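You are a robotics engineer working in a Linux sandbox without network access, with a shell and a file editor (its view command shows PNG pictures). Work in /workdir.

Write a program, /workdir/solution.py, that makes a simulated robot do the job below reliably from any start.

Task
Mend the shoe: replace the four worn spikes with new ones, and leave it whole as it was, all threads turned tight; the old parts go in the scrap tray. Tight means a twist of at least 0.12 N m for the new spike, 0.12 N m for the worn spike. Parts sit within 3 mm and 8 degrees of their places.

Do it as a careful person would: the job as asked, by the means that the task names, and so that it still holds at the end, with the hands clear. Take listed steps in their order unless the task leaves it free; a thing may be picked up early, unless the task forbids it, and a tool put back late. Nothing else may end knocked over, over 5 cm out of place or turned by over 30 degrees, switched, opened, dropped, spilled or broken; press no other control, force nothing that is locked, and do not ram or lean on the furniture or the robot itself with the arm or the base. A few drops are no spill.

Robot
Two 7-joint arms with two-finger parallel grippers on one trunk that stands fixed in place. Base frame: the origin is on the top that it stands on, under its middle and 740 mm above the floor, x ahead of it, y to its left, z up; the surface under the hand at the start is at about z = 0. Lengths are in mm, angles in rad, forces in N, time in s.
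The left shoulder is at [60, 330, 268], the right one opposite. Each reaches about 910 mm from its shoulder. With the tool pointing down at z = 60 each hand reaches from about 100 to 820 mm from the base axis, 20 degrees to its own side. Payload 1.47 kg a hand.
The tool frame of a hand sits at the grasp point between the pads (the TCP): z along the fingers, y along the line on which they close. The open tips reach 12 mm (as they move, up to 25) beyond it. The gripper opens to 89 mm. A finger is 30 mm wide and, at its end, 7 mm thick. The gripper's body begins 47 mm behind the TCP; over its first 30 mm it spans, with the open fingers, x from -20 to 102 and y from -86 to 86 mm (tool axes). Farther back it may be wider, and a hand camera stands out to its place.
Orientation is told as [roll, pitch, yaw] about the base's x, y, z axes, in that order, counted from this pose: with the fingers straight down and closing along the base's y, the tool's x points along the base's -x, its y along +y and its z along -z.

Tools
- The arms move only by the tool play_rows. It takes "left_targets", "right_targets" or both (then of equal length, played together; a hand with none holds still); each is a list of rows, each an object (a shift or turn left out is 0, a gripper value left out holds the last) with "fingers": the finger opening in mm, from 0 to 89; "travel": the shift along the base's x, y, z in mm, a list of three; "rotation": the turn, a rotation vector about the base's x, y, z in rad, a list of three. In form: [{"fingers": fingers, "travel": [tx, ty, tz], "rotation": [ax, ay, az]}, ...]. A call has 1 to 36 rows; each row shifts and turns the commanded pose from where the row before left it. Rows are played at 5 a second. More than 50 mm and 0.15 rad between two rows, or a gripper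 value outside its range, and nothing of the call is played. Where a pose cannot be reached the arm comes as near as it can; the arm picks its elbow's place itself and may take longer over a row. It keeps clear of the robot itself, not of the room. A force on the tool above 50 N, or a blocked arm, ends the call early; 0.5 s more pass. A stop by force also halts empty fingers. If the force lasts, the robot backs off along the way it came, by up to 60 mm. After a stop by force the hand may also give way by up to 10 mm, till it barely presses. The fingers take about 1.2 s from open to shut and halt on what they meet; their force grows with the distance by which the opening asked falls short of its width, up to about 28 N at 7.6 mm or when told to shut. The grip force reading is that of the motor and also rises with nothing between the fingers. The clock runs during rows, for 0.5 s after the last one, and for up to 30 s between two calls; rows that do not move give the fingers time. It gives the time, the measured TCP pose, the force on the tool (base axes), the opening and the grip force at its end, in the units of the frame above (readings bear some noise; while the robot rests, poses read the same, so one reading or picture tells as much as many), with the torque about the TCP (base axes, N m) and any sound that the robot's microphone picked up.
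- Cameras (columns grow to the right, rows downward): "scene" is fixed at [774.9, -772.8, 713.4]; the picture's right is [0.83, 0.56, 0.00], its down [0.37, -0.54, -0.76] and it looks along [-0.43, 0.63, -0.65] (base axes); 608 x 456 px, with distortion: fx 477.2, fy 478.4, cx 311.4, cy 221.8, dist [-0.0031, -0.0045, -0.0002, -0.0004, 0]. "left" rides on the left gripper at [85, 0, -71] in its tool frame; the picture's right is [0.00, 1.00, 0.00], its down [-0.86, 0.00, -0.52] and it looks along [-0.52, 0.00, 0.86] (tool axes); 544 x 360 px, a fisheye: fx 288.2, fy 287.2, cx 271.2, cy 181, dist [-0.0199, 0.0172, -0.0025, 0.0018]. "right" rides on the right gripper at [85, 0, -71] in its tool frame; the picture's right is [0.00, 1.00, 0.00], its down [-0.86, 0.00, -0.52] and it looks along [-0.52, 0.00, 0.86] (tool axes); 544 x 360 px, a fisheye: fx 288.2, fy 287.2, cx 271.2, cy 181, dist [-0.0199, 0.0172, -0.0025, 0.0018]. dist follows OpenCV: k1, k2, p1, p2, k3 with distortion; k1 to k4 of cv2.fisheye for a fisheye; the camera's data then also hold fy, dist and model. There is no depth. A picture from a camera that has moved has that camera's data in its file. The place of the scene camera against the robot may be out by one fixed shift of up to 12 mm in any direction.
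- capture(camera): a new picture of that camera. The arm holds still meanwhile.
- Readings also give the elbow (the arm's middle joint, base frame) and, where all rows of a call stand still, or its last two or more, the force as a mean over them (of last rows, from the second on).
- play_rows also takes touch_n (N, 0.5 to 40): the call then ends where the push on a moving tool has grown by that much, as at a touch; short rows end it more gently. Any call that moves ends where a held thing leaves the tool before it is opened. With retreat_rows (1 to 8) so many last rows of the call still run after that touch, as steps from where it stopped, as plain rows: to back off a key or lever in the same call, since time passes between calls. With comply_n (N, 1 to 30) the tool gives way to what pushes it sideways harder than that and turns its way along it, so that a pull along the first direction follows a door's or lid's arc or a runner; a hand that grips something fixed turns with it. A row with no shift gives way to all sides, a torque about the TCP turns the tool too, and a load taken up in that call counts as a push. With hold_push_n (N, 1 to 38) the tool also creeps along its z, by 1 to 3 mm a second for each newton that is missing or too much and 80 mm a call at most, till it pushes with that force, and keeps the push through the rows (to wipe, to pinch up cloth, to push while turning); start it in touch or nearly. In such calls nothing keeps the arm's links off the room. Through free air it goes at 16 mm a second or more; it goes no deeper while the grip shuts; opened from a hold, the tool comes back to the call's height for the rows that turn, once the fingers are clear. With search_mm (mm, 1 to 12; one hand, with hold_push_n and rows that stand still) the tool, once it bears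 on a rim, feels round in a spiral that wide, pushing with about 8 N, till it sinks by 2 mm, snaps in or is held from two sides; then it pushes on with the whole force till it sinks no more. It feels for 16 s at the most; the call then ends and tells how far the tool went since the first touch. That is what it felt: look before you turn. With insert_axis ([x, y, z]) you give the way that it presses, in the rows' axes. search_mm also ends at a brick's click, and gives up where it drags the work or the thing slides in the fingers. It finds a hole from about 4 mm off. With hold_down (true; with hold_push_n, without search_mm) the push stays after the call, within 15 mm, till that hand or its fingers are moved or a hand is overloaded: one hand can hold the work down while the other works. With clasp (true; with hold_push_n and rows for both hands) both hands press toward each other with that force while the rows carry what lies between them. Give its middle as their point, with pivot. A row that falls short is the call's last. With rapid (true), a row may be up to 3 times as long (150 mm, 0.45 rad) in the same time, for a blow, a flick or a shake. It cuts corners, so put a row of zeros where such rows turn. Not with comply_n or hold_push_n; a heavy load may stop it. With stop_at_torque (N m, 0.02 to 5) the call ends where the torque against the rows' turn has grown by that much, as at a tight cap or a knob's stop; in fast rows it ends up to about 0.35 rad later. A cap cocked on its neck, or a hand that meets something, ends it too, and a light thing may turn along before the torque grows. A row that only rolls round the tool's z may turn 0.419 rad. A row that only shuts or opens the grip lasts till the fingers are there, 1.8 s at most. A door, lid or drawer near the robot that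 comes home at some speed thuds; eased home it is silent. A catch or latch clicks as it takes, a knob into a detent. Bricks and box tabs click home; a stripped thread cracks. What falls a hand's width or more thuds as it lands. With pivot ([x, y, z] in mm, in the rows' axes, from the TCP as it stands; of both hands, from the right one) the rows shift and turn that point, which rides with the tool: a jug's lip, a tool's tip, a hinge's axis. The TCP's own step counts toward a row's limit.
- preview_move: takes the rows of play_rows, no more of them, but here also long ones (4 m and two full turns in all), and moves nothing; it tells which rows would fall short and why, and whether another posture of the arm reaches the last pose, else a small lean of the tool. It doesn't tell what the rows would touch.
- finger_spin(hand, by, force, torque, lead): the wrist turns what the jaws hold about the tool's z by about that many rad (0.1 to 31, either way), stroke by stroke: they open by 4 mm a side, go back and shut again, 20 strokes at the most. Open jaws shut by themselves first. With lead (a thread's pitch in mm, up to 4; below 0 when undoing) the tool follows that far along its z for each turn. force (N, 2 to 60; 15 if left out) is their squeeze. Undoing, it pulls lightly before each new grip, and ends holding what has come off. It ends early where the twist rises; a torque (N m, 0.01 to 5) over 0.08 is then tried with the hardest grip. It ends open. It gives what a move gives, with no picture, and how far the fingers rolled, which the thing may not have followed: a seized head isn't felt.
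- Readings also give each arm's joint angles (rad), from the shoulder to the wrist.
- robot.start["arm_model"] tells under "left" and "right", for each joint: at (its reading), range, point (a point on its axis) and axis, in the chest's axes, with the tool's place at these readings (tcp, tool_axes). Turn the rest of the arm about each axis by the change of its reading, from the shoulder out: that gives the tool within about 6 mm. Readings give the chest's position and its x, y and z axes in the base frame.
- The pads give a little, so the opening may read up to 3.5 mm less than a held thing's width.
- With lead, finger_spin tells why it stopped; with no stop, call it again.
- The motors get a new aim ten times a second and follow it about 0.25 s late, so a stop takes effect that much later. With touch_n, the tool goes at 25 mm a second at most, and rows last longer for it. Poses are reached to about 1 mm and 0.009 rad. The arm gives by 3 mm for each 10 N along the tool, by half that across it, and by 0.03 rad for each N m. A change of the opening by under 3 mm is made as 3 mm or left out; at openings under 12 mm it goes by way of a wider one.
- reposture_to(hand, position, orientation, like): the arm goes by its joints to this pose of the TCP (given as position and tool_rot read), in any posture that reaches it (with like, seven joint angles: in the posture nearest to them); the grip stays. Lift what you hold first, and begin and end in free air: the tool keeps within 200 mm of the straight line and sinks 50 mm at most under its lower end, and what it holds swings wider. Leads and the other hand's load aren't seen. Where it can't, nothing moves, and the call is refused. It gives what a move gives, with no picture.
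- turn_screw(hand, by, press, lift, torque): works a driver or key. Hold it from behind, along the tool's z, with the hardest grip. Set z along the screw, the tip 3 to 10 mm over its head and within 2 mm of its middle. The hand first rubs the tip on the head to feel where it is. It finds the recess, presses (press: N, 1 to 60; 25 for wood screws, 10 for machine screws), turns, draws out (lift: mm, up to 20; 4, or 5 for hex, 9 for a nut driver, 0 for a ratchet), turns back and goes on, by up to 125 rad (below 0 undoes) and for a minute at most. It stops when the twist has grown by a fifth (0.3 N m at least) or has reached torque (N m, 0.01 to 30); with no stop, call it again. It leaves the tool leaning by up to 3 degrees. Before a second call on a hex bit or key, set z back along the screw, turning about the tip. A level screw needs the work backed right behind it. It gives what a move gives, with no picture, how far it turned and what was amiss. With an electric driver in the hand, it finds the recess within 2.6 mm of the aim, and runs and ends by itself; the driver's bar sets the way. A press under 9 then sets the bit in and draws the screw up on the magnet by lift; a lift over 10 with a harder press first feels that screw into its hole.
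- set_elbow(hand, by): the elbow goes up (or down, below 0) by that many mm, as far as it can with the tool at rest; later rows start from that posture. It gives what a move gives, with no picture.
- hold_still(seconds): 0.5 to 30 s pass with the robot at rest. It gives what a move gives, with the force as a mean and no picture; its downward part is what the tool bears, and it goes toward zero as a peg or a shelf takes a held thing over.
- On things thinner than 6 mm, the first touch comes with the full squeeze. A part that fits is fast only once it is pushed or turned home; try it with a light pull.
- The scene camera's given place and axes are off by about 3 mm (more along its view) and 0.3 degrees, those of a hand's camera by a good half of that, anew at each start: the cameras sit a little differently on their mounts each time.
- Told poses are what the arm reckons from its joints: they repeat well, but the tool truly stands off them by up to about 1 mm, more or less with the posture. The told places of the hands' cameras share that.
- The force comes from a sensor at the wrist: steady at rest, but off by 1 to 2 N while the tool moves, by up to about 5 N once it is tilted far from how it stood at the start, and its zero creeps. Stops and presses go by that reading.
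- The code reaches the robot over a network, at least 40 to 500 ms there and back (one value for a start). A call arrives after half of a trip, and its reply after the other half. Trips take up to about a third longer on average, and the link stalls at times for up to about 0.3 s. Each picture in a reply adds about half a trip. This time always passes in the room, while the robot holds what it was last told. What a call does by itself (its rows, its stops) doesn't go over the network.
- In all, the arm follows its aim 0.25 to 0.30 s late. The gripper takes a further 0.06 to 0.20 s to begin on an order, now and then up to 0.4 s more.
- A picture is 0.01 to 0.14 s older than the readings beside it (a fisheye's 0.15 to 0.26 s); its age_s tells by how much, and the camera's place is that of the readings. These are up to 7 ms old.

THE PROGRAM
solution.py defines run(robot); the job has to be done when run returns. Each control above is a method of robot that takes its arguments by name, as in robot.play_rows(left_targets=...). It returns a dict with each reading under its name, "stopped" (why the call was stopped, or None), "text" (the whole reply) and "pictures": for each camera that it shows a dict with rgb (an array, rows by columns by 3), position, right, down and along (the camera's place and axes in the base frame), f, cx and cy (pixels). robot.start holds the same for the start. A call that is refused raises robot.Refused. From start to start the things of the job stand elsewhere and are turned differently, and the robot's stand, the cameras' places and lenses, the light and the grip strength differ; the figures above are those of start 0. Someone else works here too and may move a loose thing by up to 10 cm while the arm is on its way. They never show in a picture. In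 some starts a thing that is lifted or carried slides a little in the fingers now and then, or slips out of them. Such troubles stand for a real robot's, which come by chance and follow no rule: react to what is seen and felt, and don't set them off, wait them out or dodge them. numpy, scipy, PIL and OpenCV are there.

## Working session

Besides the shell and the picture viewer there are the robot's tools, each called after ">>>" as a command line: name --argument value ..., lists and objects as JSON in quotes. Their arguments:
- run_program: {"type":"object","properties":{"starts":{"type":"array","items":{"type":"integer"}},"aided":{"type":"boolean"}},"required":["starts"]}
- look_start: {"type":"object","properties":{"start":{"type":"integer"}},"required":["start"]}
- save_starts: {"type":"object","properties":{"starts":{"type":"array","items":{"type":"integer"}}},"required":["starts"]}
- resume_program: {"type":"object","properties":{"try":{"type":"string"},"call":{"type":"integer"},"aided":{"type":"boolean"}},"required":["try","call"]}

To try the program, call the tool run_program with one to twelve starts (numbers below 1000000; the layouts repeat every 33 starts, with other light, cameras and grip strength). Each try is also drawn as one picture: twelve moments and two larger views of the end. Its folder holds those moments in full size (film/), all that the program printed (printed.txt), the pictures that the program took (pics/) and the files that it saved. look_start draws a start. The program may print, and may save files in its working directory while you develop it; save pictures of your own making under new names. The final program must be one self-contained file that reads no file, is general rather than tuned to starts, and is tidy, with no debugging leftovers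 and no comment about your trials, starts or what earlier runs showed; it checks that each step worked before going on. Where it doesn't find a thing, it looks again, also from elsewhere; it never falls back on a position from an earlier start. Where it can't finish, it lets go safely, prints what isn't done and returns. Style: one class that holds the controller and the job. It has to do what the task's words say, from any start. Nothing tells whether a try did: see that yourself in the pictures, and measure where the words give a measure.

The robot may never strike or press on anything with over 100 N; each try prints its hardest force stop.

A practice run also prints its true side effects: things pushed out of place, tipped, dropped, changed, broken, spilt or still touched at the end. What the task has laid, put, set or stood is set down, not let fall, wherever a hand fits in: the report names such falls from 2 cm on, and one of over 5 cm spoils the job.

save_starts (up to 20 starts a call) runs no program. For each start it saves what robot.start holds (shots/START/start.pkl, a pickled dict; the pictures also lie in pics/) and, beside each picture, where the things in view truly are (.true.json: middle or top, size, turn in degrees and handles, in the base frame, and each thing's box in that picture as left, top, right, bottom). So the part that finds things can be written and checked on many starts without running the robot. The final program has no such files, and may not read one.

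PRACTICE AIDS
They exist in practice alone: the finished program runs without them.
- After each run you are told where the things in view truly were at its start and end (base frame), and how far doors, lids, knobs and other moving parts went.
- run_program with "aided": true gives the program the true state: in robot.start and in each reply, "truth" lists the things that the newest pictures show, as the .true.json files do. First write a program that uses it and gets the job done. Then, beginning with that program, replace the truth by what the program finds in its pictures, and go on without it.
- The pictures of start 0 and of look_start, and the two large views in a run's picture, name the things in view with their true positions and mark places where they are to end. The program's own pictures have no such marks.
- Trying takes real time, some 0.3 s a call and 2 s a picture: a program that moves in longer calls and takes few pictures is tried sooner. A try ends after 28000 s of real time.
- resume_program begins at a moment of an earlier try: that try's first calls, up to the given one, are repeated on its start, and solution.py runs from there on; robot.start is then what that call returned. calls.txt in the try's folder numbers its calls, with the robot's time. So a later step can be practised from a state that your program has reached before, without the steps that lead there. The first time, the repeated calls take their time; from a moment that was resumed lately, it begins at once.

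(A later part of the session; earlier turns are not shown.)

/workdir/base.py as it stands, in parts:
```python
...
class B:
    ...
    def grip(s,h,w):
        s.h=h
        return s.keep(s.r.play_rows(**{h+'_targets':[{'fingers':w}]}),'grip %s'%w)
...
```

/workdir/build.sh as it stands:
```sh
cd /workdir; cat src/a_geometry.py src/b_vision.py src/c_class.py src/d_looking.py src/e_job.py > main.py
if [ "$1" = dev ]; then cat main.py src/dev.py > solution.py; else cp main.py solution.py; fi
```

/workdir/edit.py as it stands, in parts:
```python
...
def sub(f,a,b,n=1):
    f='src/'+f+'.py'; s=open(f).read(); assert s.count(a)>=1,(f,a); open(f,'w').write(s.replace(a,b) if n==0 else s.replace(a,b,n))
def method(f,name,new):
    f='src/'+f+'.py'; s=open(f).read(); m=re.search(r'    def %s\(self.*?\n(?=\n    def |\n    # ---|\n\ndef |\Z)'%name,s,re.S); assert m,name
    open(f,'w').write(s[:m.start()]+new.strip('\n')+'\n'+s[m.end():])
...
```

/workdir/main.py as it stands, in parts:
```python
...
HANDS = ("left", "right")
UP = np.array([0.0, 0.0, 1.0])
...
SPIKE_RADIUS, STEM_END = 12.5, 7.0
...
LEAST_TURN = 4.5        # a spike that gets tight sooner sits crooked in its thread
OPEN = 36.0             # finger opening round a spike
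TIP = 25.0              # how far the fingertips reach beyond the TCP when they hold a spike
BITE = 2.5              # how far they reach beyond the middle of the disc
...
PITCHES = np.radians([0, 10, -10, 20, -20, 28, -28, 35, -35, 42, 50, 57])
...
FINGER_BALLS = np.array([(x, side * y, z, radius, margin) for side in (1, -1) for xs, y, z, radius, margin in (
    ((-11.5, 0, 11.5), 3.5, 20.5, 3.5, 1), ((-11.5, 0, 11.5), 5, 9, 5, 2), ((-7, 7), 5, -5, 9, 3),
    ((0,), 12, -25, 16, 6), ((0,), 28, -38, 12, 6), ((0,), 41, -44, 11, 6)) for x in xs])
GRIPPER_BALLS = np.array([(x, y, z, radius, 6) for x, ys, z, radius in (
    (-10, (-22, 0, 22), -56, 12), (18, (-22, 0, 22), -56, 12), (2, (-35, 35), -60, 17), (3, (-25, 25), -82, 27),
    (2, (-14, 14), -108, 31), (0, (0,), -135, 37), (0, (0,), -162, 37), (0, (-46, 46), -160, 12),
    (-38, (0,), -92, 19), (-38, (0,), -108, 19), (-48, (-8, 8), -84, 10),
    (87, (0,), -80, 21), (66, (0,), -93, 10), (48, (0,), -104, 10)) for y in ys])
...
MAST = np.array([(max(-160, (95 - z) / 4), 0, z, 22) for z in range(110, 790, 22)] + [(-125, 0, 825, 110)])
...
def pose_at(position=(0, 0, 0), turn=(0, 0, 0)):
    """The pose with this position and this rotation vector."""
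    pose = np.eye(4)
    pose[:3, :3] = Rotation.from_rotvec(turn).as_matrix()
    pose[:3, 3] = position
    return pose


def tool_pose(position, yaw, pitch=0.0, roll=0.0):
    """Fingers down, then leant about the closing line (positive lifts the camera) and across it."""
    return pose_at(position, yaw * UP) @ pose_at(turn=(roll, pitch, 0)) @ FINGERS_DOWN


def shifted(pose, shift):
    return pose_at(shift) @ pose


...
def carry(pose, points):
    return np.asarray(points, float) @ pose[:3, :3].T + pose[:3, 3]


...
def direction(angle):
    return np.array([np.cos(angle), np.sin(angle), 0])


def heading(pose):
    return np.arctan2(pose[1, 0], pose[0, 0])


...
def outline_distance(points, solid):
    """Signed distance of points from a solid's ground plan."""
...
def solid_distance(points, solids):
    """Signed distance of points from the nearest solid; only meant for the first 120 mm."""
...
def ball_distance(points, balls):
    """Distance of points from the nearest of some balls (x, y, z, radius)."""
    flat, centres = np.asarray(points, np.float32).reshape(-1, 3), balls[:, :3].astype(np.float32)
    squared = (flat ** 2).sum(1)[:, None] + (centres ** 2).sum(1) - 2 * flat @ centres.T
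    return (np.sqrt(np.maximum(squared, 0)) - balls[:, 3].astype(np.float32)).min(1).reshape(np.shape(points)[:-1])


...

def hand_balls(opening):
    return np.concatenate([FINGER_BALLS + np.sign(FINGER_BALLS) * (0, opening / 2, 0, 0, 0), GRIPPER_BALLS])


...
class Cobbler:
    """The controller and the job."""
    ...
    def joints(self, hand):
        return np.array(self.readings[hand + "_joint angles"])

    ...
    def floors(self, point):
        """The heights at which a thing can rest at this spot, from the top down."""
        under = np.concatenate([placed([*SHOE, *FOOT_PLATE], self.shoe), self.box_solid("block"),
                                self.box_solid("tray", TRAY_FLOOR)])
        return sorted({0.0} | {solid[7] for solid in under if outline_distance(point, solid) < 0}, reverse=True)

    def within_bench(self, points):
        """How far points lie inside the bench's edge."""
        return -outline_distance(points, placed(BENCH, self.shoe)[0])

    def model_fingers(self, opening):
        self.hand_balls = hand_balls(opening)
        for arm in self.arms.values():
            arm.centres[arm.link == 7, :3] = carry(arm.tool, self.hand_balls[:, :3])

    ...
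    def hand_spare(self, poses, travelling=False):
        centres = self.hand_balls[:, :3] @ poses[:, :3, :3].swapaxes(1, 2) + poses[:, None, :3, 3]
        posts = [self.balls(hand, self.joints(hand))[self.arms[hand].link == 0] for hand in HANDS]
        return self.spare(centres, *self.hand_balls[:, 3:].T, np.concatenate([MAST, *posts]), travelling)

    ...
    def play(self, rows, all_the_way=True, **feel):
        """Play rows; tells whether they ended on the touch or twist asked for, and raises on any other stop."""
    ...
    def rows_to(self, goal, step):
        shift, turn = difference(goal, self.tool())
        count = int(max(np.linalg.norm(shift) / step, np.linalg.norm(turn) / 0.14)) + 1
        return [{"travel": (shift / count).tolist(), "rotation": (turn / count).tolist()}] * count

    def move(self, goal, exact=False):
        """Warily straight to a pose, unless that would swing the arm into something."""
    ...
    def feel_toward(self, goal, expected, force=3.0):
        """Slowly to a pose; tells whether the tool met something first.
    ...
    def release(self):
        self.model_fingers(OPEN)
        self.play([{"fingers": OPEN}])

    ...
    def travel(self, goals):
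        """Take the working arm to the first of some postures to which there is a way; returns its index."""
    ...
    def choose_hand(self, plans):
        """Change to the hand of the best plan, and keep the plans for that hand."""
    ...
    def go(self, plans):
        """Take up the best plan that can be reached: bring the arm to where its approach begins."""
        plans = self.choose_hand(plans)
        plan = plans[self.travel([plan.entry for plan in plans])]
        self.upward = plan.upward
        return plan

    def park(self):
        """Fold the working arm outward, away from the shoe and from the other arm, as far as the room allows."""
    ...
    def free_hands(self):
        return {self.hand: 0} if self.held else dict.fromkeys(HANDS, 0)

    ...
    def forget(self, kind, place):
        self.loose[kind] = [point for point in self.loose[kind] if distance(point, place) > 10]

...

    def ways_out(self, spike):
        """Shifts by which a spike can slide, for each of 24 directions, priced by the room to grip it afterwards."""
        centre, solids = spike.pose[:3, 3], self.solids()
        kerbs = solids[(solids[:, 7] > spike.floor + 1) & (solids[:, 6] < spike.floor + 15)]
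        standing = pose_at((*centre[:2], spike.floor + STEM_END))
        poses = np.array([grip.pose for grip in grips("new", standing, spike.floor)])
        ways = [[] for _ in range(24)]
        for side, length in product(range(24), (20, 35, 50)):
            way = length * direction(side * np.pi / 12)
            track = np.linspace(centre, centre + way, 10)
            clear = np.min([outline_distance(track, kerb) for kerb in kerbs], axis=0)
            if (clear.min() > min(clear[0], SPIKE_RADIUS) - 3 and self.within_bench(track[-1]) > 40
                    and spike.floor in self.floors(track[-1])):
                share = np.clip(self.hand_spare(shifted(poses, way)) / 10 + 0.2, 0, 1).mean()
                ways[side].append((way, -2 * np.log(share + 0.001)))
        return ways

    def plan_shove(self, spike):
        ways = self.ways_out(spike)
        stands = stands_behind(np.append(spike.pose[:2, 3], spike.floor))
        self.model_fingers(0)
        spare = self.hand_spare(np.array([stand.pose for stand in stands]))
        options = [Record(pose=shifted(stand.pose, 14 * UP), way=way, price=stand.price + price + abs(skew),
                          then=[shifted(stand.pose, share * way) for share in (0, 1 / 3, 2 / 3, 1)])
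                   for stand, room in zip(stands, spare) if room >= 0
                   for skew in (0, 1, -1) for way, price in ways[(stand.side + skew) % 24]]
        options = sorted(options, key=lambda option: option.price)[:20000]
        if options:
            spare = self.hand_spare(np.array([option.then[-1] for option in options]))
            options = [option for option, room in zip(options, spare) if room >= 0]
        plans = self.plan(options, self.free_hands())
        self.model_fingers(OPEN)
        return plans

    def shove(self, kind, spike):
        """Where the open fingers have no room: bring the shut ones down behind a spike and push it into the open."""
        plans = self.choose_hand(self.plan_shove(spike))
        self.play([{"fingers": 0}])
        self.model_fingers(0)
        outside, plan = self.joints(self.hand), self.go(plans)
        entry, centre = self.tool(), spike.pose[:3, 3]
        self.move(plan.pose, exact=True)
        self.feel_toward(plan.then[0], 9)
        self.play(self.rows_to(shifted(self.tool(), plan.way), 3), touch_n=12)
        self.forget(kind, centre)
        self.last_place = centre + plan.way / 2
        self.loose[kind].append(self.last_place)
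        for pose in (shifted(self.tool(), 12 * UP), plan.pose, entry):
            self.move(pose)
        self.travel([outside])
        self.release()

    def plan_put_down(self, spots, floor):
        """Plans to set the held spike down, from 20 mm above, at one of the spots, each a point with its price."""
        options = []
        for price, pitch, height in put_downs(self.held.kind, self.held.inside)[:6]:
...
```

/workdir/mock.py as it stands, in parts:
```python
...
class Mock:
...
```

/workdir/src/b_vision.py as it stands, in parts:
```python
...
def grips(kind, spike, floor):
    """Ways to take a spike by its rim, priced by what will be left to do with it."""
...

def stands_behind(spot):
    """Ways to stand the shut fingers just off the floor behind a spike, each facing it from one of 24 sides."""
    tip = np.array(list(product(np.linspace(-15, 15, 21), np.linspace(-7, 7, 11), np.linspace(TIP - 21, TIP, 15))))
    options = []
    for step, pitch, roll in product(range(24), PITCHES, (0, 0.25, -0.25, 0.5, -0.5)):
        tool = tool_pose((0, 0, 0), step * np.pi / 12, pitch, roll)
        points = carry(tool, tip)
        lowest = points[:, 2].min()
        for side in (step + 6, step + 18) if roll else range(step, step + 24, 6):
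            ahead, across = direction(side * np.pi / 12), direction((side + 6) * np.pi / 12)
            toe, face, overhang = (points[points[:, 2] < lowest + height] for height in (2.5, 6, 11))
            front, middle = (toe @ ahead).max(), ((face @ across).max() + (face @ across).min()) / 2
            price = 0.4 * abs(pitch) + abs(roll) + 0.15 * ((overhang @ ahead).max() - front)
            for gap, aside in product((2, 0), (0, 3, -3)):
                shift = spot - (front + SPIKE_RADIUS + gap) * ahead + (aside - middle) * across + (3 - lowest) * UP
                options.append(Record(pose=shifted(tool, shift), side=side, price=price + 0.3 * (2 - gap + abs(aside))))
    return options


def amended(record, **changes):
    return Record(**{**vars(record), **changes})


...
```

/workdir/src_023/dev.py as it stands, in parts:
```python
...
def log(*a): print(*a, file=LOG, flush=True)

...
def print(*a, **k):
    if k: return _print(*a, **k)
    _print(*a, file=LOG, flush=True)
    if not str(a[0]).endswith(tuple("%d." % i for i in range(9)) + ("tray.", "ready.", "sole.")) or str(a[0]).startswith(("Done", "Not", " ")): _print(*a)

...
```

```bash
cd /workdir && cp -r src src_033 && cat > ed34.py <<'EOF'
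from edit import *
sub(A,'''OPEN = 36.0             # finger opening round a spike
''','''OPEN, WIDE = 36.0, 89.0  # finger opening round a spike, and the widest one
''')
sub(A,'''((0,), 12, -25, 16, 6), ((0,), 28, -38, 12, 6), ((0,), 41, -44, 11, 6)) for x in xs])''',
'''((0,), 12, -25, 16, 6), ((0,), 28, -38, 12, 6), ((0,), 41, -44, 11, 6), ((0,), 18, -60, 12, 6)) for x in xs])''')
sub(A,'''def hand_balls(opening):
    return np.concatenate([FINGER_BALLS + np.sign(FINGER_BALLS) * (0, opening / 2, 0, 0, 0), GRIPPER_BALLS])
''','''def retreat(opening):
    """How far the fingertips draw back along the tool as the fingers swing open."""
    return np.interp(opening, (OPEN, WIDE), (0, 13))


def hand_balls(opening):
    fingers = FINGER_BALLS + np.sign(FINGER_BALLS) * (0, opening / 2, 0, 0, 0) - (0, 0, retreat(opening), 0, 0)
    return np.concatenate([fingers, GRIPPER_BALLS])
''')
s=open('src/b_vision.py').read()
a=s.index('def stands_behind'); b=s.index('def amended')
s=s[:a]+'''def stands_behind(spot, opening):
    """Ways to stand the fingertips just off the floor behind a spike, each facing it from one of 24 sides.

    Shut fingers push the spike ahead of them; of open ones, one draws it toward the other.
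    """
    tip = np.array(list(product(np.linspace(-15, 15, 21), np.linspace(-7, 7, 11), np.linspace(TIP - 21, TIP, 15))))
    options = []
    for step, pitch, roll in product(range(24), PITCHES, (0,) if opening else (0, 0.25, -0.25, 0.5, -0.5)):
        tool = tool_pose((0, 0, 0), step * np.pi / 12, pitch, roll)
        points = carry(tool, tip - retreat(opening) * UP)
        lowest = points[:, 2].min()
        toe, face, overhang = (points[points[:, 2] < lowest + height] for height in (2.5, 6, 11))
        for side in (step + 6, step + 18) if roll or opening else range(step, step + 24, 6):
            ahead, across = direction(side * np.pi / 12), direction((side + 6) * np.pi / 12)
            front, middle = (toe @ ahead).max(), ((face @ across).max() + (face @ across).min()) / 2
            price = 0.4 * abs(pitch) + abs(roll) + 0.15 * ((overhang @ ahead).max() - front)
            behind = SPIKE_RADIUS + (-opening / 2 if opening else front)
            for gap, aside in product((3, 1), (0, 4, -4, 9, -9) if opening else (0, 3, -3)):
                pose = shifted(tool, spot - (behind + gap) * ahead + (aside - middle) * across + (3 - lowest) * UP)
                options.append(Record(pose=pose, side=side, price=price + 0.3 * (3 - gap) + 0.2 * abs(aside)))
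    return options


'''+s[b:]
open('src/b_vision.py','w').write(s)
method(E,'ways_out','''
    def ways_out(self, spike):
        """Shifts that give a spike more room, for each of 24 directions, priced by the room to grip it then."""
        centre, solids = spike.pose[:3, 3], self.solids()
        kerbs = solids[(solids[:, 7] > spike.floor + 1) & (solids[:, 6] < spike.floor + 15)]
        standing = pose_at((*centre[:2], spike.floor + STEM_END))
        poses = np.array([grip.pose for grip in grips("new", standing, spike.floor)])

        def share(way):
            spare = self.hand_spare(shifted(poses, way))
            return np.clip(spare / 10 + 0.2, 0, 1).mean() + 0.001 * np.exp(min(spare.max(), 0) / 10)

        ways, least = [[] for _ in range(24)], min(1.5 * share(0 * UP), 0.05)
        for side, length in product(range(24), (20, 35, 55)):
            way = length * direction(side * np.pi / 12)
            track = np.linspace(centre, centre + way, 10)
            clear = np.min([outline_distance(track, kerb) for kerb in kerbs], axis=0)
            if (clear.min() > min(clear[0], SPIKE_RADIUS) - 3 and self.within_bench(track[-1]) > 40
                    and spike.floor in self.floors(track[-1]) and (roomy := share(way)) > least):
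                ways[side].append((way, -2 * np.log(roomy)))
        return ways
''')
method(E,'plan_shove','''
    def plan_shove(self, spike, ways, opening):
        stands = stands_behind(np.append(spike.pose[:2, 3], spike.floor), opening)
        self.model_fingers(opening)
        spare = self.hand_spare(np.array([stand.pose for stand in stands]))
        options = [Record(pose=shifted(stand.pose, 14 * UP), way=way, price=stand.price + price + abs(skew),
                          then=[shifted(stand.pose, share * way) for share in (0, 1 / 3, 2 / 3, 1)], opening=opening)
                   for stand, room in zip(stands, spare) if room >= 0
                   for skew in (0, 1, -1) for way, price in ways[(stand.side + skew) % 24]]
        options = sorted(options, key=lambda option: option.price)[:20000]
        if options:
            spare = self.hand_spare(np.array([option.then[-1] for option in options]))
            options = [option for option, room in zip(options, spare) if room >= 0]
        plans = self.plan(options, self.free_hands())
        self.model_fingers(OPEN)
        return plans
''')
method(E,'shove','''
    def shove(self, kind, spike):
        """Where there is no room to grip a spike: bring a fingertip down behind it and slide it into the open."""
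        ways = self.ways_out(spike)
        plans = self.choose_hand(min((self.plan_shove(spike, ways, opening) for opening in (WIDE, 0)),
                                     key=lambda plans: plans[0].price if plans else np.inf))
        self.play([{"fingers": plans[0].opening}])
        self.model_fingers(plans[0].opening)
        outside, plan = self.joints(self.hand), self.go(plans)
        entry, centre = self.tool(), spike.pose[:3, 3]
        self.move(plan.pose, exact=True)
        self.feel_toward(plan.then[0], 9)
        self.play(self.rows_to(shifted(self.tool(), plan.way), 3), touch_n=12)
        self.forget(kind, centre)
        self.last_place = centre + plan.way / 2
        self.loose[kind].append(self.last_place)
        for pose in (shifted(self.tool(), 12 * UP), plan.pose, entry):
            self.move(pose)
        self.travel([outside])
        self.release()
''')
EOF
python ed34.py && sh build.sh && cat > t70.py <<'EOF'
import sys,time,numpy as np
from mock import *
n=int(sys.argv[1]); m=Mock(n); c=Cobbler(m); c.shoe=m.shoe; c.boxes=m.box
for c.hand in HANDS: c.release(); c.park()
for p in eval(sys.argv[2]):
    spike=Record(pose=pose_at((*p,7)),floor=0.); c.target=spike.pose[:3,3]
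    t=time.time(); g=c.plan(grips('new',spike.pose,0),c.free_hands()); print(p,'grips',len(g),g[0].price if g else '', '%.1fs'%(time.time()-t))
    ways=c.ways_out(spike); print('  ways',[(i,[(int(round(np.linalg.norm(w))),round(pr,1)) for w,pr in ws]) for i,ws in enumerate(ways) if ws])
    for op in (WIDE,0):
        t=time.time(); P=c.plan_shove(spike,ways,op)
        print('  ',op,len(P),'%.1fs'%(time.time()-t))
        for q in P[:3]: print('     ',q.hand,round(q.price,1),q.way,q.then[0][:3,3],'z',q.pose[:3,2],'x',q.pose[:3,0],q.entry,q.upward)
EOF
OMP_NUM_THREADS=1 python t70.py 22 "[(118,-51),(126,-34),(110,-20),(118,-90)]"
```

```text
(118, -51) grips 0  0.0s
  ways [(10, [(20, np.float64(11.0))]), (11, [(20, np.float64(10.3)), (35, np.float64(11.7))]), (12, [(20, np.float64(9.6)), (35, np.float64(9.1))]), (13, [(20, np.float64(8.8)), (35, np.float64(7.9)), (55, np.float64(6.0))]), (14, [(20, np.float64(8.1)), (35, np.float64(6.8)), (55, np.float64(5.3))]), (15, [(20, np.float64(7.6)), (35, np.float64(6.0)), (55, np.float64(4.7))]), (16, [(20, np.float64(7.2)), (35, np.float64(5.6)), (55, np.float64(3.7))]), (17, [(20, np.float64(7.4)), (35, np.float64(5.7)), (55, np.float64(3.8))]), (18, [(20, np.float64(9.2)), (35, np.float64(6.1)), (55, np.float64(4.3))]), (19, [(20, np.float64(11.4)), (35, np.float64(8.0)), (55, np.float64(5.0))])]
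   89.0 0 0.3s
   0 0 1.6s
(126, -34) grips 0  0.0s
  ways [(9, [(20, np.float64(16.7))]), (10, [(20, np.float64(15.7))]), (11, [(20, np.float64(14.7)), (35, np.float64(16.2))]), (12, [(20, np.float64(13.3)), (35, np.float64(14.6)), (55, np.float64(16.6))]), (13, [(20, np.float64(12.2)), (35, np.float64(11.3)), (55, np.float64(9.9))]), (14, [(20, np.float64(11.5)), (35, np.float64(9.6)), (55, np.float64(7.4))]), (15, [(20, np.float64(11.4)), (35, np.float64(8.5)), (55, np.float64(6.4))]), (16, [(20, np.float64(11.9)), (35, np.float64(7.9)), (55, np.float64(5.5))]), (17, [(20, np.float64(15.8)), (35, np.float64(9.4)), (55, np.float64(5.6))]), (18, [(20, np.float64(16.6)), (35, np.float64(11.7)), (55, np.float64(6.6))])]
   89.0 0 0.4s
   0 0 1.3s
(110, -20) grips 0  0.0s
  ways [(14, [(20, np.float64(15.2)), (35, np.float64(11.9)), (55, np.float64(13.3))]), (15, [(20, np.float64(14.2)), (35, np.float64(10.8)), (55, np.float64(7.3))]), (16, [(20, np.float64(12.3)), (35, np.float64(9.8)), (55, np.float64(6.8))]), (17, [(20, np.float64(11.8)), (35, np.float64(9.4)), (55, np.float64(6.4))]), (18, [(20, np.float64(12.6)), (35, np.float64(9.7)), (55, np.float64(6.6))]), (19, [(20, np.float64(14.4)), (35, np.float64(15.1)), (55, np.float64(10.1))])]
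   89.0 0 0.4s
   0 0 1.3s
(118, -90) grips 3 8.284762739328578 0.4s
  ways [(10, [(20, np.float64(5.8))]), (11, [(20, np.float64(5.2)), (35, np.float64(5.7)), (55, np.float64(5.2))]), (12, [(20, np.float64(4.7)), (35, np.float64(4.7)), (55, np.float64(4.1))]), (13, [(20, np.float64(4.3)), (35, np.float64(3.7)), (55, np.float64(3.0))]), (14, [(20, np.float64(4.0)), (35, np.float64(2.8)), (55, np.float64(1.9))]), (15, [(20, np.float64(3.8)), (35, np.float64(2.3)), (55, np.float64(1.2))]), (16, [(20, np.float64(3.6)), (35, np.float64(2.2)), (55, np.float64(1.1))]), (17, [(20, np.float64(3.6)), (35, np.float64(2.4)), (55, np.float64(1.3))]), (18, [(20, np.float64(3.8)), (35, np.float64(2.7)), (55, np.float64(1.7))]), (19, [(20, np.float64(4.1)), (35, np.float64(3.3)), (55, np.float64(2.4))]), (20, [(20, np.float64(4.5)), (35, np.float64(3.9)), (55, np.float64(3.2))]), (21, [(20, np.float64(5.0)), (35, np.float64(4.7)), (55, np.float64(4.2))])]
   89.0 60 2.0s
      left 5.3 [-14.24 -53.13   0.  ] [ 108.98 -117.61   17.42] z [ 0.17 -0.04 -0.98] x [-0.95  0.25 -0.17] [-2.21 -0.14 -2.54  2.35 -0.41  0.66 -1.55] False
      left 5.4 [-14.24 -53.13   0.  ] [ 108.98 -117.61   17.42] z [ 0.17 -0.04 -0.98] x [ 0.95 -0.25  0.17] [-2.73 -0.29 -2.    2.33 -0.65  0.75  1.76] False
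      left 5.4 [-14.24 -53.13   0.  ] [ 108.98 -117.61   17.42] z [ 0.17 -0.04 -0.98] x [ 0.95 -0.25  0.17] [-2.79 -0.34 -1.93  2.32 -0.72  0.78  1.81] False
   0 18 5.1s
      left 6.5 [-27.5  -47.63   0.  ] [121.21 -80.24  31.7 ] z [ 0.52  0.24 -0.82] x [ 0.77 -0.54  0.33] [-2.37 -0.61 -2.03  2.04 -0.95  1.5   1.83] False
      left 6.6 [-27.5  -47.63   0.  ] [121.21 -80.24  31.7 ] z [ 0.52  0.24 -0.82] x [ 0.77 -0.54  0.33] [-2.46 -0.76 -1.89  2.02 -1.05  1.62  1.89] False
      left 6.8 [-27.5  -47.63   0.  ] [121.21 -80.24  31.7 ] z [ 0.52  0.24 -0.82] x [ 0.77 -0.54  0.33] [-2.58 -0.28 -1.92  2.06 -0.72  1.48  1.55] True
```

```bash
cd /workdir && cat > t71.py <<'EOF'
import sys,time,numpy as np
from mock import *
n=int(sys.argv[1]); m=Mock(n); c=Cobbler(m); c.shoe=m.shoe; c.boxes=m.box
print(c.shoe[:2,3],np.degrees(heading(c.shoe)))
p=eval(sys.argv[2]); c.target=np.array([*p,7])
for op in (89,70,55):
  st=[s for s in stands_behind(np.array([*p,0.]),op) if 13<=s.side%24<=19]; c.model_fingers(op)
  P=np.array([s.pose for s in st]); sp=c.hand_spare(P); sol=c.solids(); print('opening',op)
  for i in np.argsort(-sp)[:4]:
    C=carry(P[i],c.hand_balls[:,:3]); D=np.array([solid_distance(C,sol[k:k+1])-c.hand_balls[:,3] for k in range(len(sol))]+[ball_distance(C,MAST)-c.hand_balls[:,3]-17+c.hand_balls[:,4]])
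    E=(D-c.hand_balls[:,4]); ks=np.argsort(E.min(1))[:3]
    print('  %.1f'%sp[i],st[i].side%24,P[i][:3,3],'z',P[i][:3,2],'x',P[i][:3,0])
    for k in ks: j=E[k].argmin(); print('       solid',k,sol[k] if k<len(sol) else 'mast','ball',c.hand_balls[j],'clear %.1f'%D[k,j])
EOF
OMP_NUM_THREADS=1 python t71.py 22 "(118,-51)"; python - <<'EOF'
import cv2,glob
fs=sorted(glob.glob('/workdir/runs/033_start121/pics/*.png')); print(len(fs)); print([f.split('/')[-1] for f in fs][30:])
EOF
```

```text
[193. -72.] -89.99999999999999
opening 89
  -4.8 18 [125.26 -82.    19.41] z [ 0.34  0.   -0.94] x [-0.94  0.   -0.34]
       solid 12 [192.   -57.    -1.57   0.     0.    42.    20.   139.  ] ball [-48.   8. -84.  10.   6.] clear 1.2
       solid 1 [-24.   0.   0.  76.  15.  31.  68. 117.] ball [   2.   14. -108.   31.    6.] clear 1.4
       solid 0 [ 0.  0.  0.  0.  0. 57.  0. 83.] ball [ 87.   0. -80.  21.   6.] clear 5.6
  -6.3 18 [125.26 -80.    19.41] z [ 0.34  0.   -0.94] x [-0.94  0.   -0.34]
       solid 1 [-24.   0.   0.  76.  15.  31.  68. 117.] ball [   2.   14. -108.   31.    6.] clear -0.3
       solid 12 [192.   -57.    -1.57   0.     0.    42.    20.   139.  ] ball [-48.   8. -84.  10.   6.] clear 0.5
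       solid 0 [ 0.  0.  0.  0.  0. 57.  0. 83.] ball [ 87.   0. -80.  21.   6.] clear 3.6
  -7.1 18 [121.26 -82.    19.41] z [ 0.34  0.   -0.94] x [-0.94  0.   -0.34]
       solid 1 [-24.   0.   0.  76.  15.  31.  68. 117.] ball [  3.  25. -82.  27.   6.] clear -1.1
       solid 0 [ 0.  0.  0.  0.  0. 57.  0. 83.] ball [ 87.   0. -80.  21.   6.] clear 4.9
       solid 12 [192.   -57.    -1.57   0.     0.    42.    20.   139.  ] ball [-48.   8. -84.  10.   6.] clear 5.0
  -7.2 18 [107.44 -82.    17.42] z [ 0.17  0.   -0.98] x [-0.98  0.   -0.17]
       solid 1 [-24.   0.   0.  76.  15.  31.  68. 117.] ball [  3.  25. -82.  27.   6.] clear -1.2
       solid 12 [192.   -57.    -1.57   0.     0.    42.    20.   139.  ] ball [-48.   8. -84.  10.   6.] clear 2.6
       solid 0 [ 0.  0.  0.  0.  0. 57.  0. 83.] ball [ 87.   0. -80.  21.   6.] clear 4.4
opening 70
  -9.9 19 [129.04 -70.3   23.79] z [ 0.33  0.09 -0.94] x [-0.91 -0.24 -0.34]
       solid 12 [192.   -57.    -1.57   0.     0.    42.    20.   139.  ] ball [-48.  -8. -84.  10.   6.] clear -3.9
       solid 1 [-24.   0.   0.  76.  15.  31.  68. 117.] ball [  0.    76.   -52.34  11.     6.  ] clear -1.9
       solid 11 [192.   -30.    -1.57   0.     0.    43.    10.   139.  ] ball [-48.   8. -84.  10.   6.] clear 3.8
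  -10.1 19 [128.52 -68.37  23.79] z [ 0.33  0.09 -0.94] x [-0.91 -0.24 -0.34]
       solid 12 [192.   -57.    -1.57   0.     0.    42.    20.   139.  ] ball [-48.  -8. -84.  10.   6.] clear -4.1
       solid 1 [-24.   0.   0.  76.  15.  31.  68. 117.] ball [  3.  25. -82.  27.   6.] clear -3.2
       solid 11 [192.   -30.    -1.57   0.     0.    43.    10.   139.  ] ball [-48.   8. -84.  10.   6.] clear 3.3
  -10.3 19 [133.74 -69.04  24.75] z [ 0.45  0.12 -0.88] x [-0.85 -0.23 -0.47]
       solid 1 [-24.   0.   0.  76.  15.  31.  68. 117.] ball [  0.    53.   -68.34  12.     6.  ] clear -4.3
       solid 12 [192.   -57.    -1.57   0.     0.    42.    20.   139.  ] ball [-48.  -8. -84.  10.   6.] clear 4.6
       solid 13 [193.   -29.    -1.57  45.    45.     8.     0.    10.  ] ball [-11.5   38.5   12.16   3.5    1.  ] clear 6.0
  -10.5 18 [128.67 -72.5   23.79] z [ 0.34  0.   -0.94] x [-0.94  0.   -0.34]
       solid 12 [192.   -57.    -1.57   0.     0.    42.    20.   139.  ] ball [-48.   8. -84.  10.   6.] clear -4.5
       solid 1 [-24.   0.   0.  76.  15.  31.  68. 117.] ball [   2.   14. -108.   31.    6.] clear -3.3
       solid 0 [ 0.  0.  0.  0.  0. 57.  0. 83.] ball [ 87.   0. -80.  21.   6.] clear -2.9
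opening 55
  -13.6 19 [130.2  -60.15  27.24] z [ 0.33  0.09 -0.94] x [-0.91 -0.24 -0.34]
       solid 12 [192.   -57.    -1.57   0.     0.    42.    20.   139.  ] ball [-48.  -8. -84.  10.   6.] clear -7.6
       solid 1 [-24.   0.   0.  76.  15.  31.  68. 117.] ball [  3.  25. -82.  27.   6.] clear -7.0
       solid 11 [192.   -30.    -1.57   0.     0.    43.    10.   139.  ] ball [-48.   8. -84.  10.   6.] clear -1.6
  -13.6 19 [114.85 -66.34  25.64] z [ 0.17  0.04 -0.98] x [-0.95 -0.25 -0.17]
       solid 12 [192.   -57.    -1.57   0.     0.    42.    20.   139.  ] ball [-48.  -8. -84.  10.   6.] clear -7.6
       solid 1 [-24.   0.   0.  76.  15.  31.  68. 117.] ball [  3.  25. -82.  27.   6.] clear -7.2
       solid 11 [192.   -30.    -1.57   0.     0.    43.    10.   139.  ] ball [-48.   8. -84.  10.   6.] clear -1.3
  -13.8 19 [130.72 -62.09  27.24] z [ 0.33  0.09 -0.94] x [-0.91 -0.24 -0.34]
       solid 12 [192.   -57.    -1.57   0.     0.    42.    20.   139.  ] ball [-48.  -8. -84.  10.   6.] clear -7.8
       solid 1 [-24.   0.   0.  76.  15.  31.  68. 117.] ball [  3.  25. -82.  27.   6.] clear -5.5
       solid 11 [192.   -30.    -1.57   0.     0.    43.    10.   139.  ] ball [-48.   8. -84.  10.   6.] clear -1.4
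  -14.5 19 [125.89 -63.38  27.24] z [ 0.33  0.09 -0.94] x [-0.91 -0.24 -0.34]
       solid 1 [-24.   0.   0.  76.  15.  31.  68. 117.] ball [  3.  25. -82.  27.   6.] clear -8.5
       solid 12 [192.   -57.    -1.57   0.     0.    42.    20.   139.  ] ball [-48.  -8. -84.  10.   6.] clear -2.8
       solid 11 [192.   -30.    -1.57   0.     0.    43.    10.   139.  ] ball [-48.   8. -84.  10.   6.] clear 3.6
88
['305_left.png', '314_right.png', '320_right.png', '328_right.png', '331_right.png', '337_right.png', '341_right.png', '370_right.png', '399_right.png', '405_right.png', '410_right.png', '420_scene.png', '421_left.png', '426_left.png', '428_scene.png', '429_left.png', '431_left.png', '434_scene.png', '435_left.png', '444_left.png', '449_scene.png', '450_left.png', '453_left.png', '478_right.png', '480_scene.png', '481_right.png', '483_right.png', '485_scene.png', '486_right.png', '488_right.png', '490_scene.png', '491_right.png', '493_right.png', '495_scene.png', '496_right.png', '498_right.png', '500_scene.png', '501_right.png', '503_right.png', '505_scene.png', '506_right.png', '508_right.png', '510_scene.png', '511_right.png', '513_right.png', '515_scene.png', '516_right.png', '519_right.png', '521_scene.png', '522_right.png', '525_right.png', '527_scene.png', '528_right.png', '530_right.png', '532_scene.png', '533_right.png', '535_right.png', '537_right.png']
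```

```bash
cd /workdir && python - <<'EOF'
import cv2,numpy as np
ims=[cv2.imread('runs/033_start121/pics/'+f) for f in ('410_right.png','426_left.png','444_left.png','478_right.png')]
ims=[cv2.resize(i,None,fx=1.4,fy=1.4,interpolation=cv2.INTER_CUBIC) for i in ims]
cv2.imwrite('v/x.png',np.vstack([np.hstack(ims[:2]),np.hstack(ims[2:])]))
EOF
```

```text
(no output)
```

View /workdir/v/x.png

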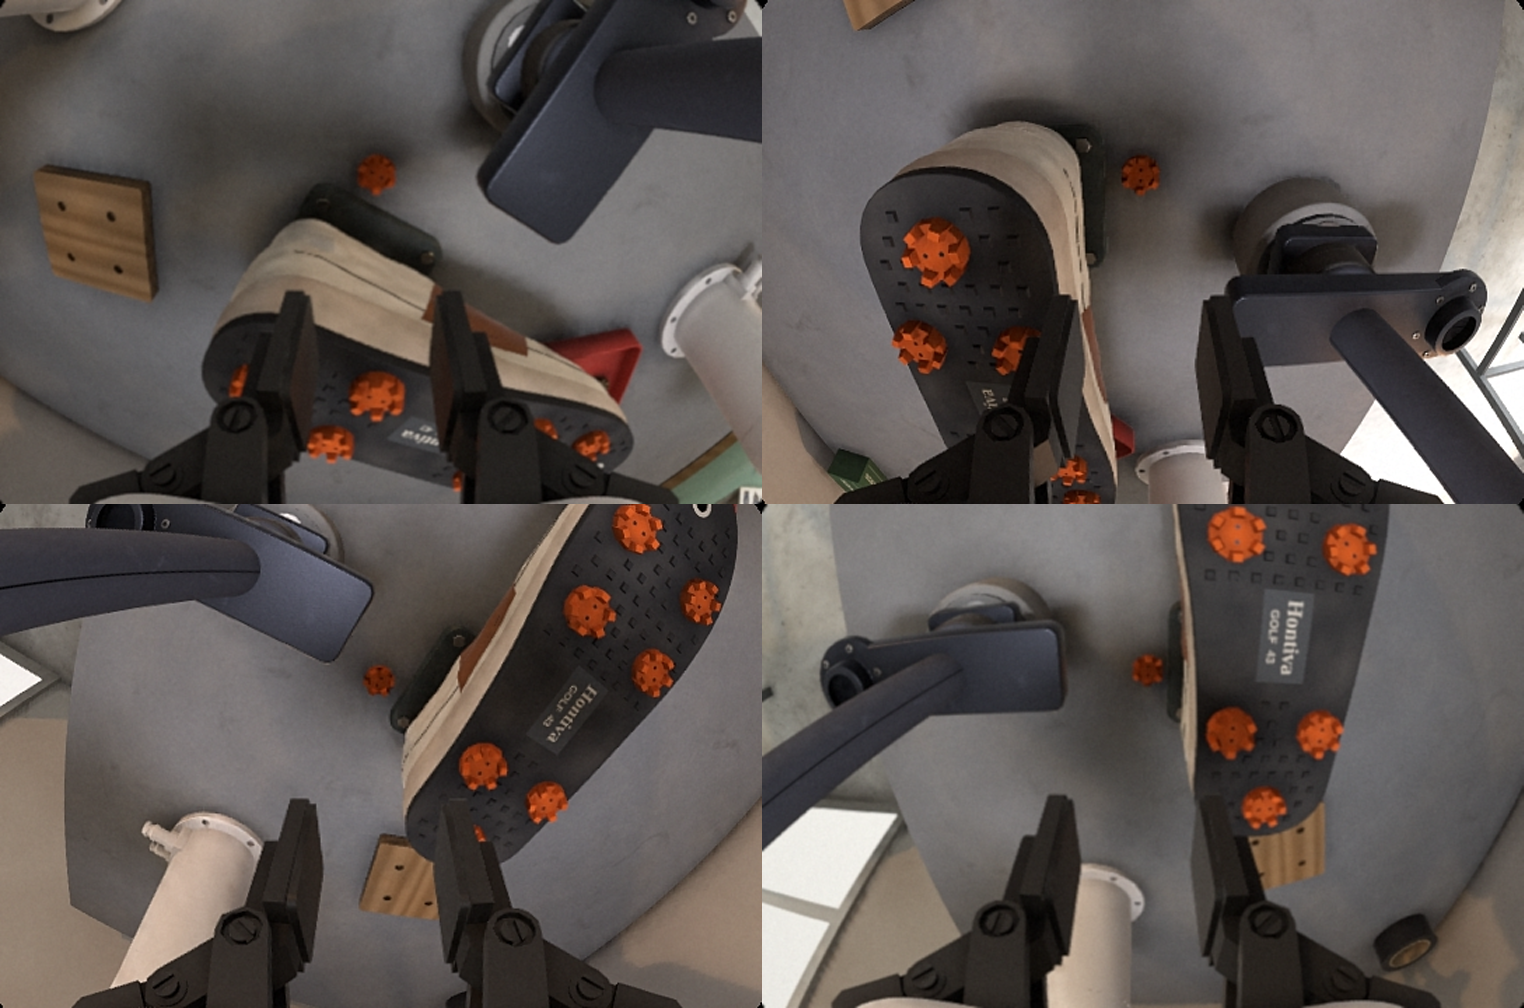

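```bash
cd /workdir && ls runs | grep -E "start(22|55|88|121)$"; for d in runs/*_start88 runs/*_start22 runs/024_start121; do echo $d; tail -3 $d/printed.txt; grep -E "shove|robot's body" $d/log.txt | cut -c1-260 | head -14; done
```

```text
014_start22
015_start22
017_start22
022_start88
023_start121
024_start121
025_start121
026_start121
027_start121
028_start121
029_start121
030_start121
031_start121
032_start121
033_start121
runs/022_start88
Checking the work.
Done: 4 spikes replaced and tight, the worn ones are in the tray.
sim time 1021.6 calls 474 cpu 133
247 fetch>shove l 1x{'fingers': 0}  t 505.9 p [112.4, -51.0, 189.6] r [0.0, 0.0, 0.525] F [0.2, 0.1, 0.3] Tz 0.0 w 0.0  
368 fetch>shove l 1x{'fingers': 0}  t 781.7 p [-541.7, 474.9, 359.4] r [0.323, -0.338, 0.92] F [0.6, 0.3, 0.2] Tz 0.06 w 0.0  
375 fetch>shove>move l 15x{'travel': [-0.0, 0.05, -9.35]} {'touch_n': 10.0} t 804.3 p [123.3, -60.9, 47.1] r [-0.569, -0.578, 1.482] F [0.6, 0.1, -0.3] Tz 0.06 w 0.0  
376 fetch>shove>move l 1x{'travel': [-0.57, 0.41, -1.11]}  t 805.2 p [122.2, -60.9, 45.9] r [-0.569, -0.578, 1.482] F [0.3, 0.1, 0.0] Tz 0.04 w 0.0  
377 fetch>shove>feel_toward l 10x{'travel': [0.05, 0.04, -1.39]} {'touch_n': 3.0} t 808.0 p [123.0, -60.4, 34.2] r [-0.567, -0.586, 1.48] F [0.8, -0.2, 0.8] Tz 0.07 w 0.0  ["stopped in row 10 (left hand): the force on the tool changed by as much as was asked; 
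378 fetch>shove l 17x{'travel': [-2.94, 0.0, 0.0]} {'touch_n': 12} t 812.1 p [75.0, -61.0, 33.9] r [-0.565, -0.585, 1.48] F [0.8, 0.2, -0.3] Tz 0.05 w 0.0  
379 fetch>shove>move l 2x{'travel': [0.0, 0.0, 6.0]} {'touch_n': 10.0} t 813.3 p [75.4, -60.4, 46.4] r [-0.565, -0.585, 1.478] F [0.5, -0.1, -0.1] Tz 0.06 w 0.0  
380 fetch>shove>move l 5x{'travel': [9.47, -0.02, -0.08]} {'touch_n': 10.0} t 815.9 p [122.7, -60.6, 45.5] r [-0.576, -0.588, 1.494] F [0.6, 0.3, -0.1] Tz 0.03 w 0.0  
381 fetch>shove>move l 15x{'travel': [0.01, -0.04, 9.38]} {'touch_n': 10.0} t 822.3 p [122.3, -60.4, 186.4] r [-0.565, -0.585, 1.487] F [1.1, 0.3, -0.6] Tz 0.05 w 0.0  
388 fetch>shove>release l 1x{'fingers': 36.0}  t 837.0 p [-541.8, 475.2, 359.3] r [0.325, -0.338, 0.916] F [0.9, 0.0, 0.3] Tz 0.08 w 36.1  
396 fetch>shove l 1x{'fingers': 0}  t 856.9 p [98.7, -54.9, 189.4] r [0.002, 0.0, 2.616] F [0.1, 0.1, 0.4] Tz 0.01 w 0.0  
399 fetch>shove>move l 8x{'travel': [0.04, -0.0, -9.99]} {'touch_n': 10.0} t 863.7 p [105.4, -29.0, 45.6] r [-0.518, -0.328, 2.451] F [-0.1, 0.3, 0.6] Tz 0.07 w 0.0  
400 fetch>shove>feel_toward l 10x{'travel': [0.03, 0.03, -1.39]} {'touch_n': 3.0} t 865.5 p [105.4, -29.1, 40.3] r [-0.515, -0.33, 2.451] F [-0.6, 0.3, -0.6] Tz 0.06 w 0.0  ["stopped in row 6 (left hand): the force on the tool changed by as much as was asked; 
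401 fetch>shove l 17x{'travel': [-2.08, -2.08, 0.0]} {'touch_n': 12} t 869.6 p [70.2, -64.8, 40.6] r [-0.515, -0.331, 2.442] F [1.0, 0.3, 0.2] Tz 0.11 w 0.0  
runs/014_start22
  That failed: the arm took another posture.
Not done: the shoe was not inspected.
sim time 47.4 calls 23 cpu 17
runs/015_start22
  While backing off: the arm fell short.
Not done: socket 8 is empty; no new spike is seen in socket 1; no new spike is seen in socket 5; no new spike is seen in socket 6.
sim time 1072.7 calls 563 cpu 121
runs/017_start22
Checking the work.
Done: 4 spikes replaced and tight, the worn ones are in the tray.
sim time 704.4 calls 384 cpu 56
138 fetch>shove l 1x{'fingers': 0}  t 285.3 p [119.4, -43.5, 185.8] r [0.52, -0.335, -0.093] F [0.0, 0.5, -0.2] Tz -0.03 w 0.0  
139 fetch>shove>move l 8x{'travel': [0.07, 0.03, -17.51]}  t 287.6 p [120.5, -43.7, 45.1] r [0.522, -0.335, -0.093] F [0.0, 0.5, 0.2] Tz -0.02 w 0.0  
140 fetch>shove>feel_toward l 9x{'travel': [-0.06, 0.05, -1.49]} {'touch_n': 3.0} t 290.3 p [120.0, -44.0, 35.0] r [0.522, -0.335, -0.084] F [0.1, 0.5, 0.3] Tz -0.01 w 0.0  ["stopped in row 9 (left hand): the force on the tool changed by as much as was asked; 
141 fetch>shove>move l 17x{'travel': [-0.0, -2.94, 0.0]} {'touch_n': 12} t 294.4 p [119.5, -92.2, 35.0] r [0.52, -0.335, -0.084] F [-0.1, 0.4, 0.0] Tz -0.03 w 0.0  
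142 fetch>shove>move l 1x{'travel': [0.0, 0.0, 12.0]}  t 295.3 p [119.6, -91.8, 46.9] r [0.52, -0.335, -0.084] F [-0.2, 0.4, -0.1] Tz -0.03 w 0.0  
143 fetch>shove>move l 3x{'travel': [0.11, 16.18, -0.4]}  t 296.6 p [120.2, -43.6, 45.4] r [0.517, -0.332, -0.089] F [0.1, 0.5, -0.4] Tz -0.01 w 0.0  
144 fetch>shove>move l 8x{'travel': [-0.16, -0.04, 17.5]}  t 298.8 p [119.0, -44.2, 186.3] r [0.517, -0.33, -0.089] F [-0.2, 0.3, -0.3] Tz -0.03 w 0.0  
145 fetch>shove>release l 1x{'fingers': 36.0}  t 300.4 p [119.1, -44.3, 186.1] r [0.518, -0.332, -0.089] F [-0.2, 0.4, 0.0] Tz -0.04 w 36.0  
309 fetch>shove l 1x{'fingers': 0}  t 577.6 p [302.6, -313.0, 102.4] r [0.002, 0.0, -3.142] F [0.0, 0.3, 0.1] Tz 0.02 w 0.0  
310 fetch>shove>move l 4x{'travel': [0.1, 0.11, -15.1]}  t 579.1 p [303.7, -312.0, 41.9] r [-0.002, 0.0, -3.142] F [0.1, 0.2, 0.1] Tz 0.02 w 0.0  
311 fetch>shove>feel_toward l 10x{'travel': [-0.07, -0.06, -1.39]} {'touch_n': 3.0} t 581.8 p [303.0, -313.4, 28.0] r [-0.002, 0.0, -3.142] F [-0.1, 0.5, 0.2] Tz 0.02 w 0.0  
312 fetch>shove>move l 17x{'travel': [-2.84, -0.76, 0.0]} {'touch_n': 12} t 585.9 p [254.6, -326.5, 27.9] r [-0.002, 0.0, -3.142] F [0.1, 0.4, 0.1] Tz 0.01 w 0.0  
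313 fetch>shove>move l 1x{'travel': [0.0, 0.0, 12.0]}  t 586.9 p [254.7, -326.4, 39.3] r [-0.002, 0.0, -3.142] F [0.2, 0.1, -0.4] Tz 0.02 w 0.0  
314 fetch>shove>move l 3x{'travel': [16.1, 4.61, 0.9]}  t 588.2 p [303.1, -313.0, 43.2] r [0.0, -0.002, -3.142] F [-0.1, 0.3, 0.0] Tz 0.02 w 0.0  
runs/024_start121
Checking the work.
Not done: socket 8 is empty.
sim time 1709.0 calls 677 cpu 431
128 fetch>shove r 1x{'fingers': 0}  t 321.6 p [109.5, -54.9, 189.5] r [0.002, -0.003, 0.525] F [0.5, 0.1, -0.2] Tz 0.0 w 0.0  
135 fetch>shove>move r 10x{'travel': [7.53, 4.88, -4.4]} {'touch_n': 10.0} t 348.0 p [119.5, -63.7, 43.0] r [0.738, 0.923, -1.712] F [0.6, 0.5, 0.1] Tz -0.02 w 0.0  
136 fetch>shove>feel_toward r 10x{'travel': [-0.08, 0.02, -1.41]} {'touch_n': 3.0} t 351.1 p [118.5, -63.9, 31.2] r [0.742, 0.934, -1.709] F [1.0, 0.0, 1.9] Tz -0.01 w 0.0  ["stopped in row 10 (right hand): the force on the tool changed by as much as was asked
137 fetch>shove r 7x{'travel': [-2.76, 0.74, 0.0]} {'touch_n': 12} t 353.4 p [99.2, -59.2, 30.6] r [0.742, 0.932, -1.707] F [0.7, 0.1, -0.1] Tz 0.03 w 0.0  
138 fetch>shove>move r 2x{'travel': [0.0, 0.0, 6.0]} {'touch_n': 10.0} t 354.8 p [98.9, -59.1, 42.8] r [0.741, 0.932, -1.709] F [0.7, 0.2, 0.1] Tz 0.01 w 0.0  
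139 fetch>shove>move r 3x{'travel': [6.6, -1.46, 0.03]} {'touch_n': 10.0} t 356.6 p [119.0, -64.1, 42.5] r [0.742, 0.932, -1.707] F [0.8, 0.4, 0.1] Tz 0.0 w 0.0  
140 fetch>shove>move r 11x{'travel': [-6.87, -4.38, 4.04]} {'touch_n': 10.0} t 361.5 p [42.9, -111.8, 86.7] r [0.742, 0.932, -1.707] F [0.8, 0.4, 0.1] Tz 0.0 w 0.0  
145 fetch>shove>release r 1x{'fingers': 36.0}  t 376.6 p [109.0, -54.7, 189.5] r [-0.002, -0.003, 0.525] F [0.3, 0.0, 0.0] Tz -0.01 w 36.0  
```

```bash
cd /workdir && cat > t72.py <<'EOF'
import sys,time,numpy as np
from mock import *
from scipy.optimize import minimize
n=22; m=Mock(n); c=Cobbler(m); c.shoe=m.shoe; c.boxes=m.box
p=np.array([*eval(sys.argv[1]),0.]); c.target=p+7*UP
tip = np.array(list(product((-15,15),(-7,7),(TIP-21,TIP))))
rng=np.random.default_rng(0)
c.model_fingers(89)
def hook(yaw,pitch,aside,f,behind,height):
    T=tool_pose((0,0,0),yaw,pitch); pts=carry(T,tip-13*UP); low=pts[pts[:,2].argmin()]
    ahead=-f*T[:3,1]; across=direction(yaw)
    mid=(low@across) if abs(pitch)>.15 else pts[pts[:,2]<low[2]+8].mean(0)@across
    return shifted(T,p+(44.5-behind)*ahead+(aside-mid)*across+(height-low[2])*UP)
for name,behind,height in (('hook',13.5,3),('top',-3.5,14.5)):
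    X=np.c_[rng.uniform(0,6.283,60000),rng.uniform(-.7,1,60000),rng.uniform(-9,9,60000),rng.choice((1,-1),60000)]
    P=np.array([hook(*x,behind,height) for x in X]); ah=-X[:,3:]*P[:,:3,1]; ok=ah[:,1]<-.5; P,X,ah=P[ok],X[ok],ah[ok]
    sp=c.hand_spare(P); print(name,(sp>0).mean())
    for i in np.argsort(-sp)[:6]: print('  %.1f'%sp[i],np.degrees(X[i,:2]),X[i,2:],P[i][:3,3],ah[i])
EOF
OMP_NUM_THREADS=1 python t72.py "(118,-51)"; OMP_NUM_THREADS=1 python t72.py "(126,-34)"
```

```text
hook 0.0
  -4.3 [  4.81 -25.28] [4.67 1.  ] [133.66 -80.79  20.26] [ 0.08 -1.   -0.  ]
  -4.7 [  3.05 -18.71] [-7.17  1.  ] [122.83 -81.79  19.18] [ 0.05 -1.   -0.  ]
  -4.8 [  5.29 -25.65] [5.63 1.  ] [134.76 -80.58  20.31] [ 0.09 -1.   -0.  ]
  -4.9 [  5.47 -25.89] [6.19 1.  ] [135.34 -80.48  20.35] [ 0.1 -1.  -0. ]
  -4.9 [359.2  -18.27] [-5.95  1.  ] [122.09 -82.06  19.1 ] [-0.01 -1.   -0.  ]
  -5.0 [  1.13 -17.85] [-7.32  1.  ] [121.89 -81.93  19.02] [ 0.02 -1.   -0.  ]
top 0.009478672985781991
  5.9 [354.38 -20.89] [-0.05  1.  ] [122.94 -99.72  31.06] [-0.1 -1.  -0. ]
  5.9 [354.67 -21.21] [1.17 1.  ] [124.31 -99.8   31.11] [-0.09 -1.   -0.  ]
  4.3 [353.98 -16.21] [-5.67  1.  ] [118.31 -99.3   30.21] [-0.1  -0.99 -0.  ]
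  4.3 [355.61 -19.94] [-0.27  1.  ] [124.04 -99.6   30.9 ] [-0.08 -1.   -0.  ]
  3.8 [155.66  -9.28] [ 4.33 -1.  ] [ 82.55 -87.65  28.76] [-0.41 -0.91  0.  ]
  3.7 [154.95  -9.8 ] [ 5.76 -1.  ] [ 80.92 -86.65  28.88] [-0.42 -0.91  0.  ]
hook 0.0
  -10.3 [ 13.83 -28.39] [0.77 1.  ] [141.43 -62.13  20.69] [ 0.24 -0.97 -0.  ]
  -10.5 [ 16.27 -28.16] [-0.84  1.  ] [141.14 -61.87  20.66] [ 0.28 -0.96 -0.  ]
  -10.7 [ 14.11 -29.91] [1.97 1.  ] [142.27 -61.88  20.88] [ 0.24 -0.97 -0.  ]
  -11.0 [ 15.15 -25.95] [-5.04  1.  ] [137.18 -63.09  20.35] [ 0.26 -0.97 -0.  ]
  -11.1 [ 16.16 -30.61] [3.36 1.  ] [144.39 -60.95  20.97] [ 0.28 -0.96 -0.  ]
  -11.8 [  9.05 -21.15] [-8.39  1.  ] [132.13 -64.41  19.6 ] [ 0.16 -0.99 -0.  ]
top 0.0
  -4.4 [359.71 -23.92] [-4.33  1.  ] [130.28 -82.02  31.55] [-0.01 -1.   -0.  ]
  -5.1 [  7.68 -26.12] [-4.22  1.  ] [136.35 -81.04  31.88] [ 0.13 -0.99 -0.  ]
  -5.1 [358.69 -24.18] [-3.94  1.  ] [129.73 -82.1   31.59] [-0.02 -1.   -0.  ]
  -5.5 [  0.46 -22.32] [-5.86  1.  ] [129.84 -81.97  31.3 ] [ 0.01 -1.   -0.  ]
  -5.6 [  6.45 -29.28] [-1.37  1.  ] [137.2  -81.04  32.3 ] [ 0.11 -0.99 -0.  ]
  -5.6 [358.23 -19.85] [-8.78  1.  ] [125.77 -82.02  30.88] [-0.03 -1.   -0.  ]
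```

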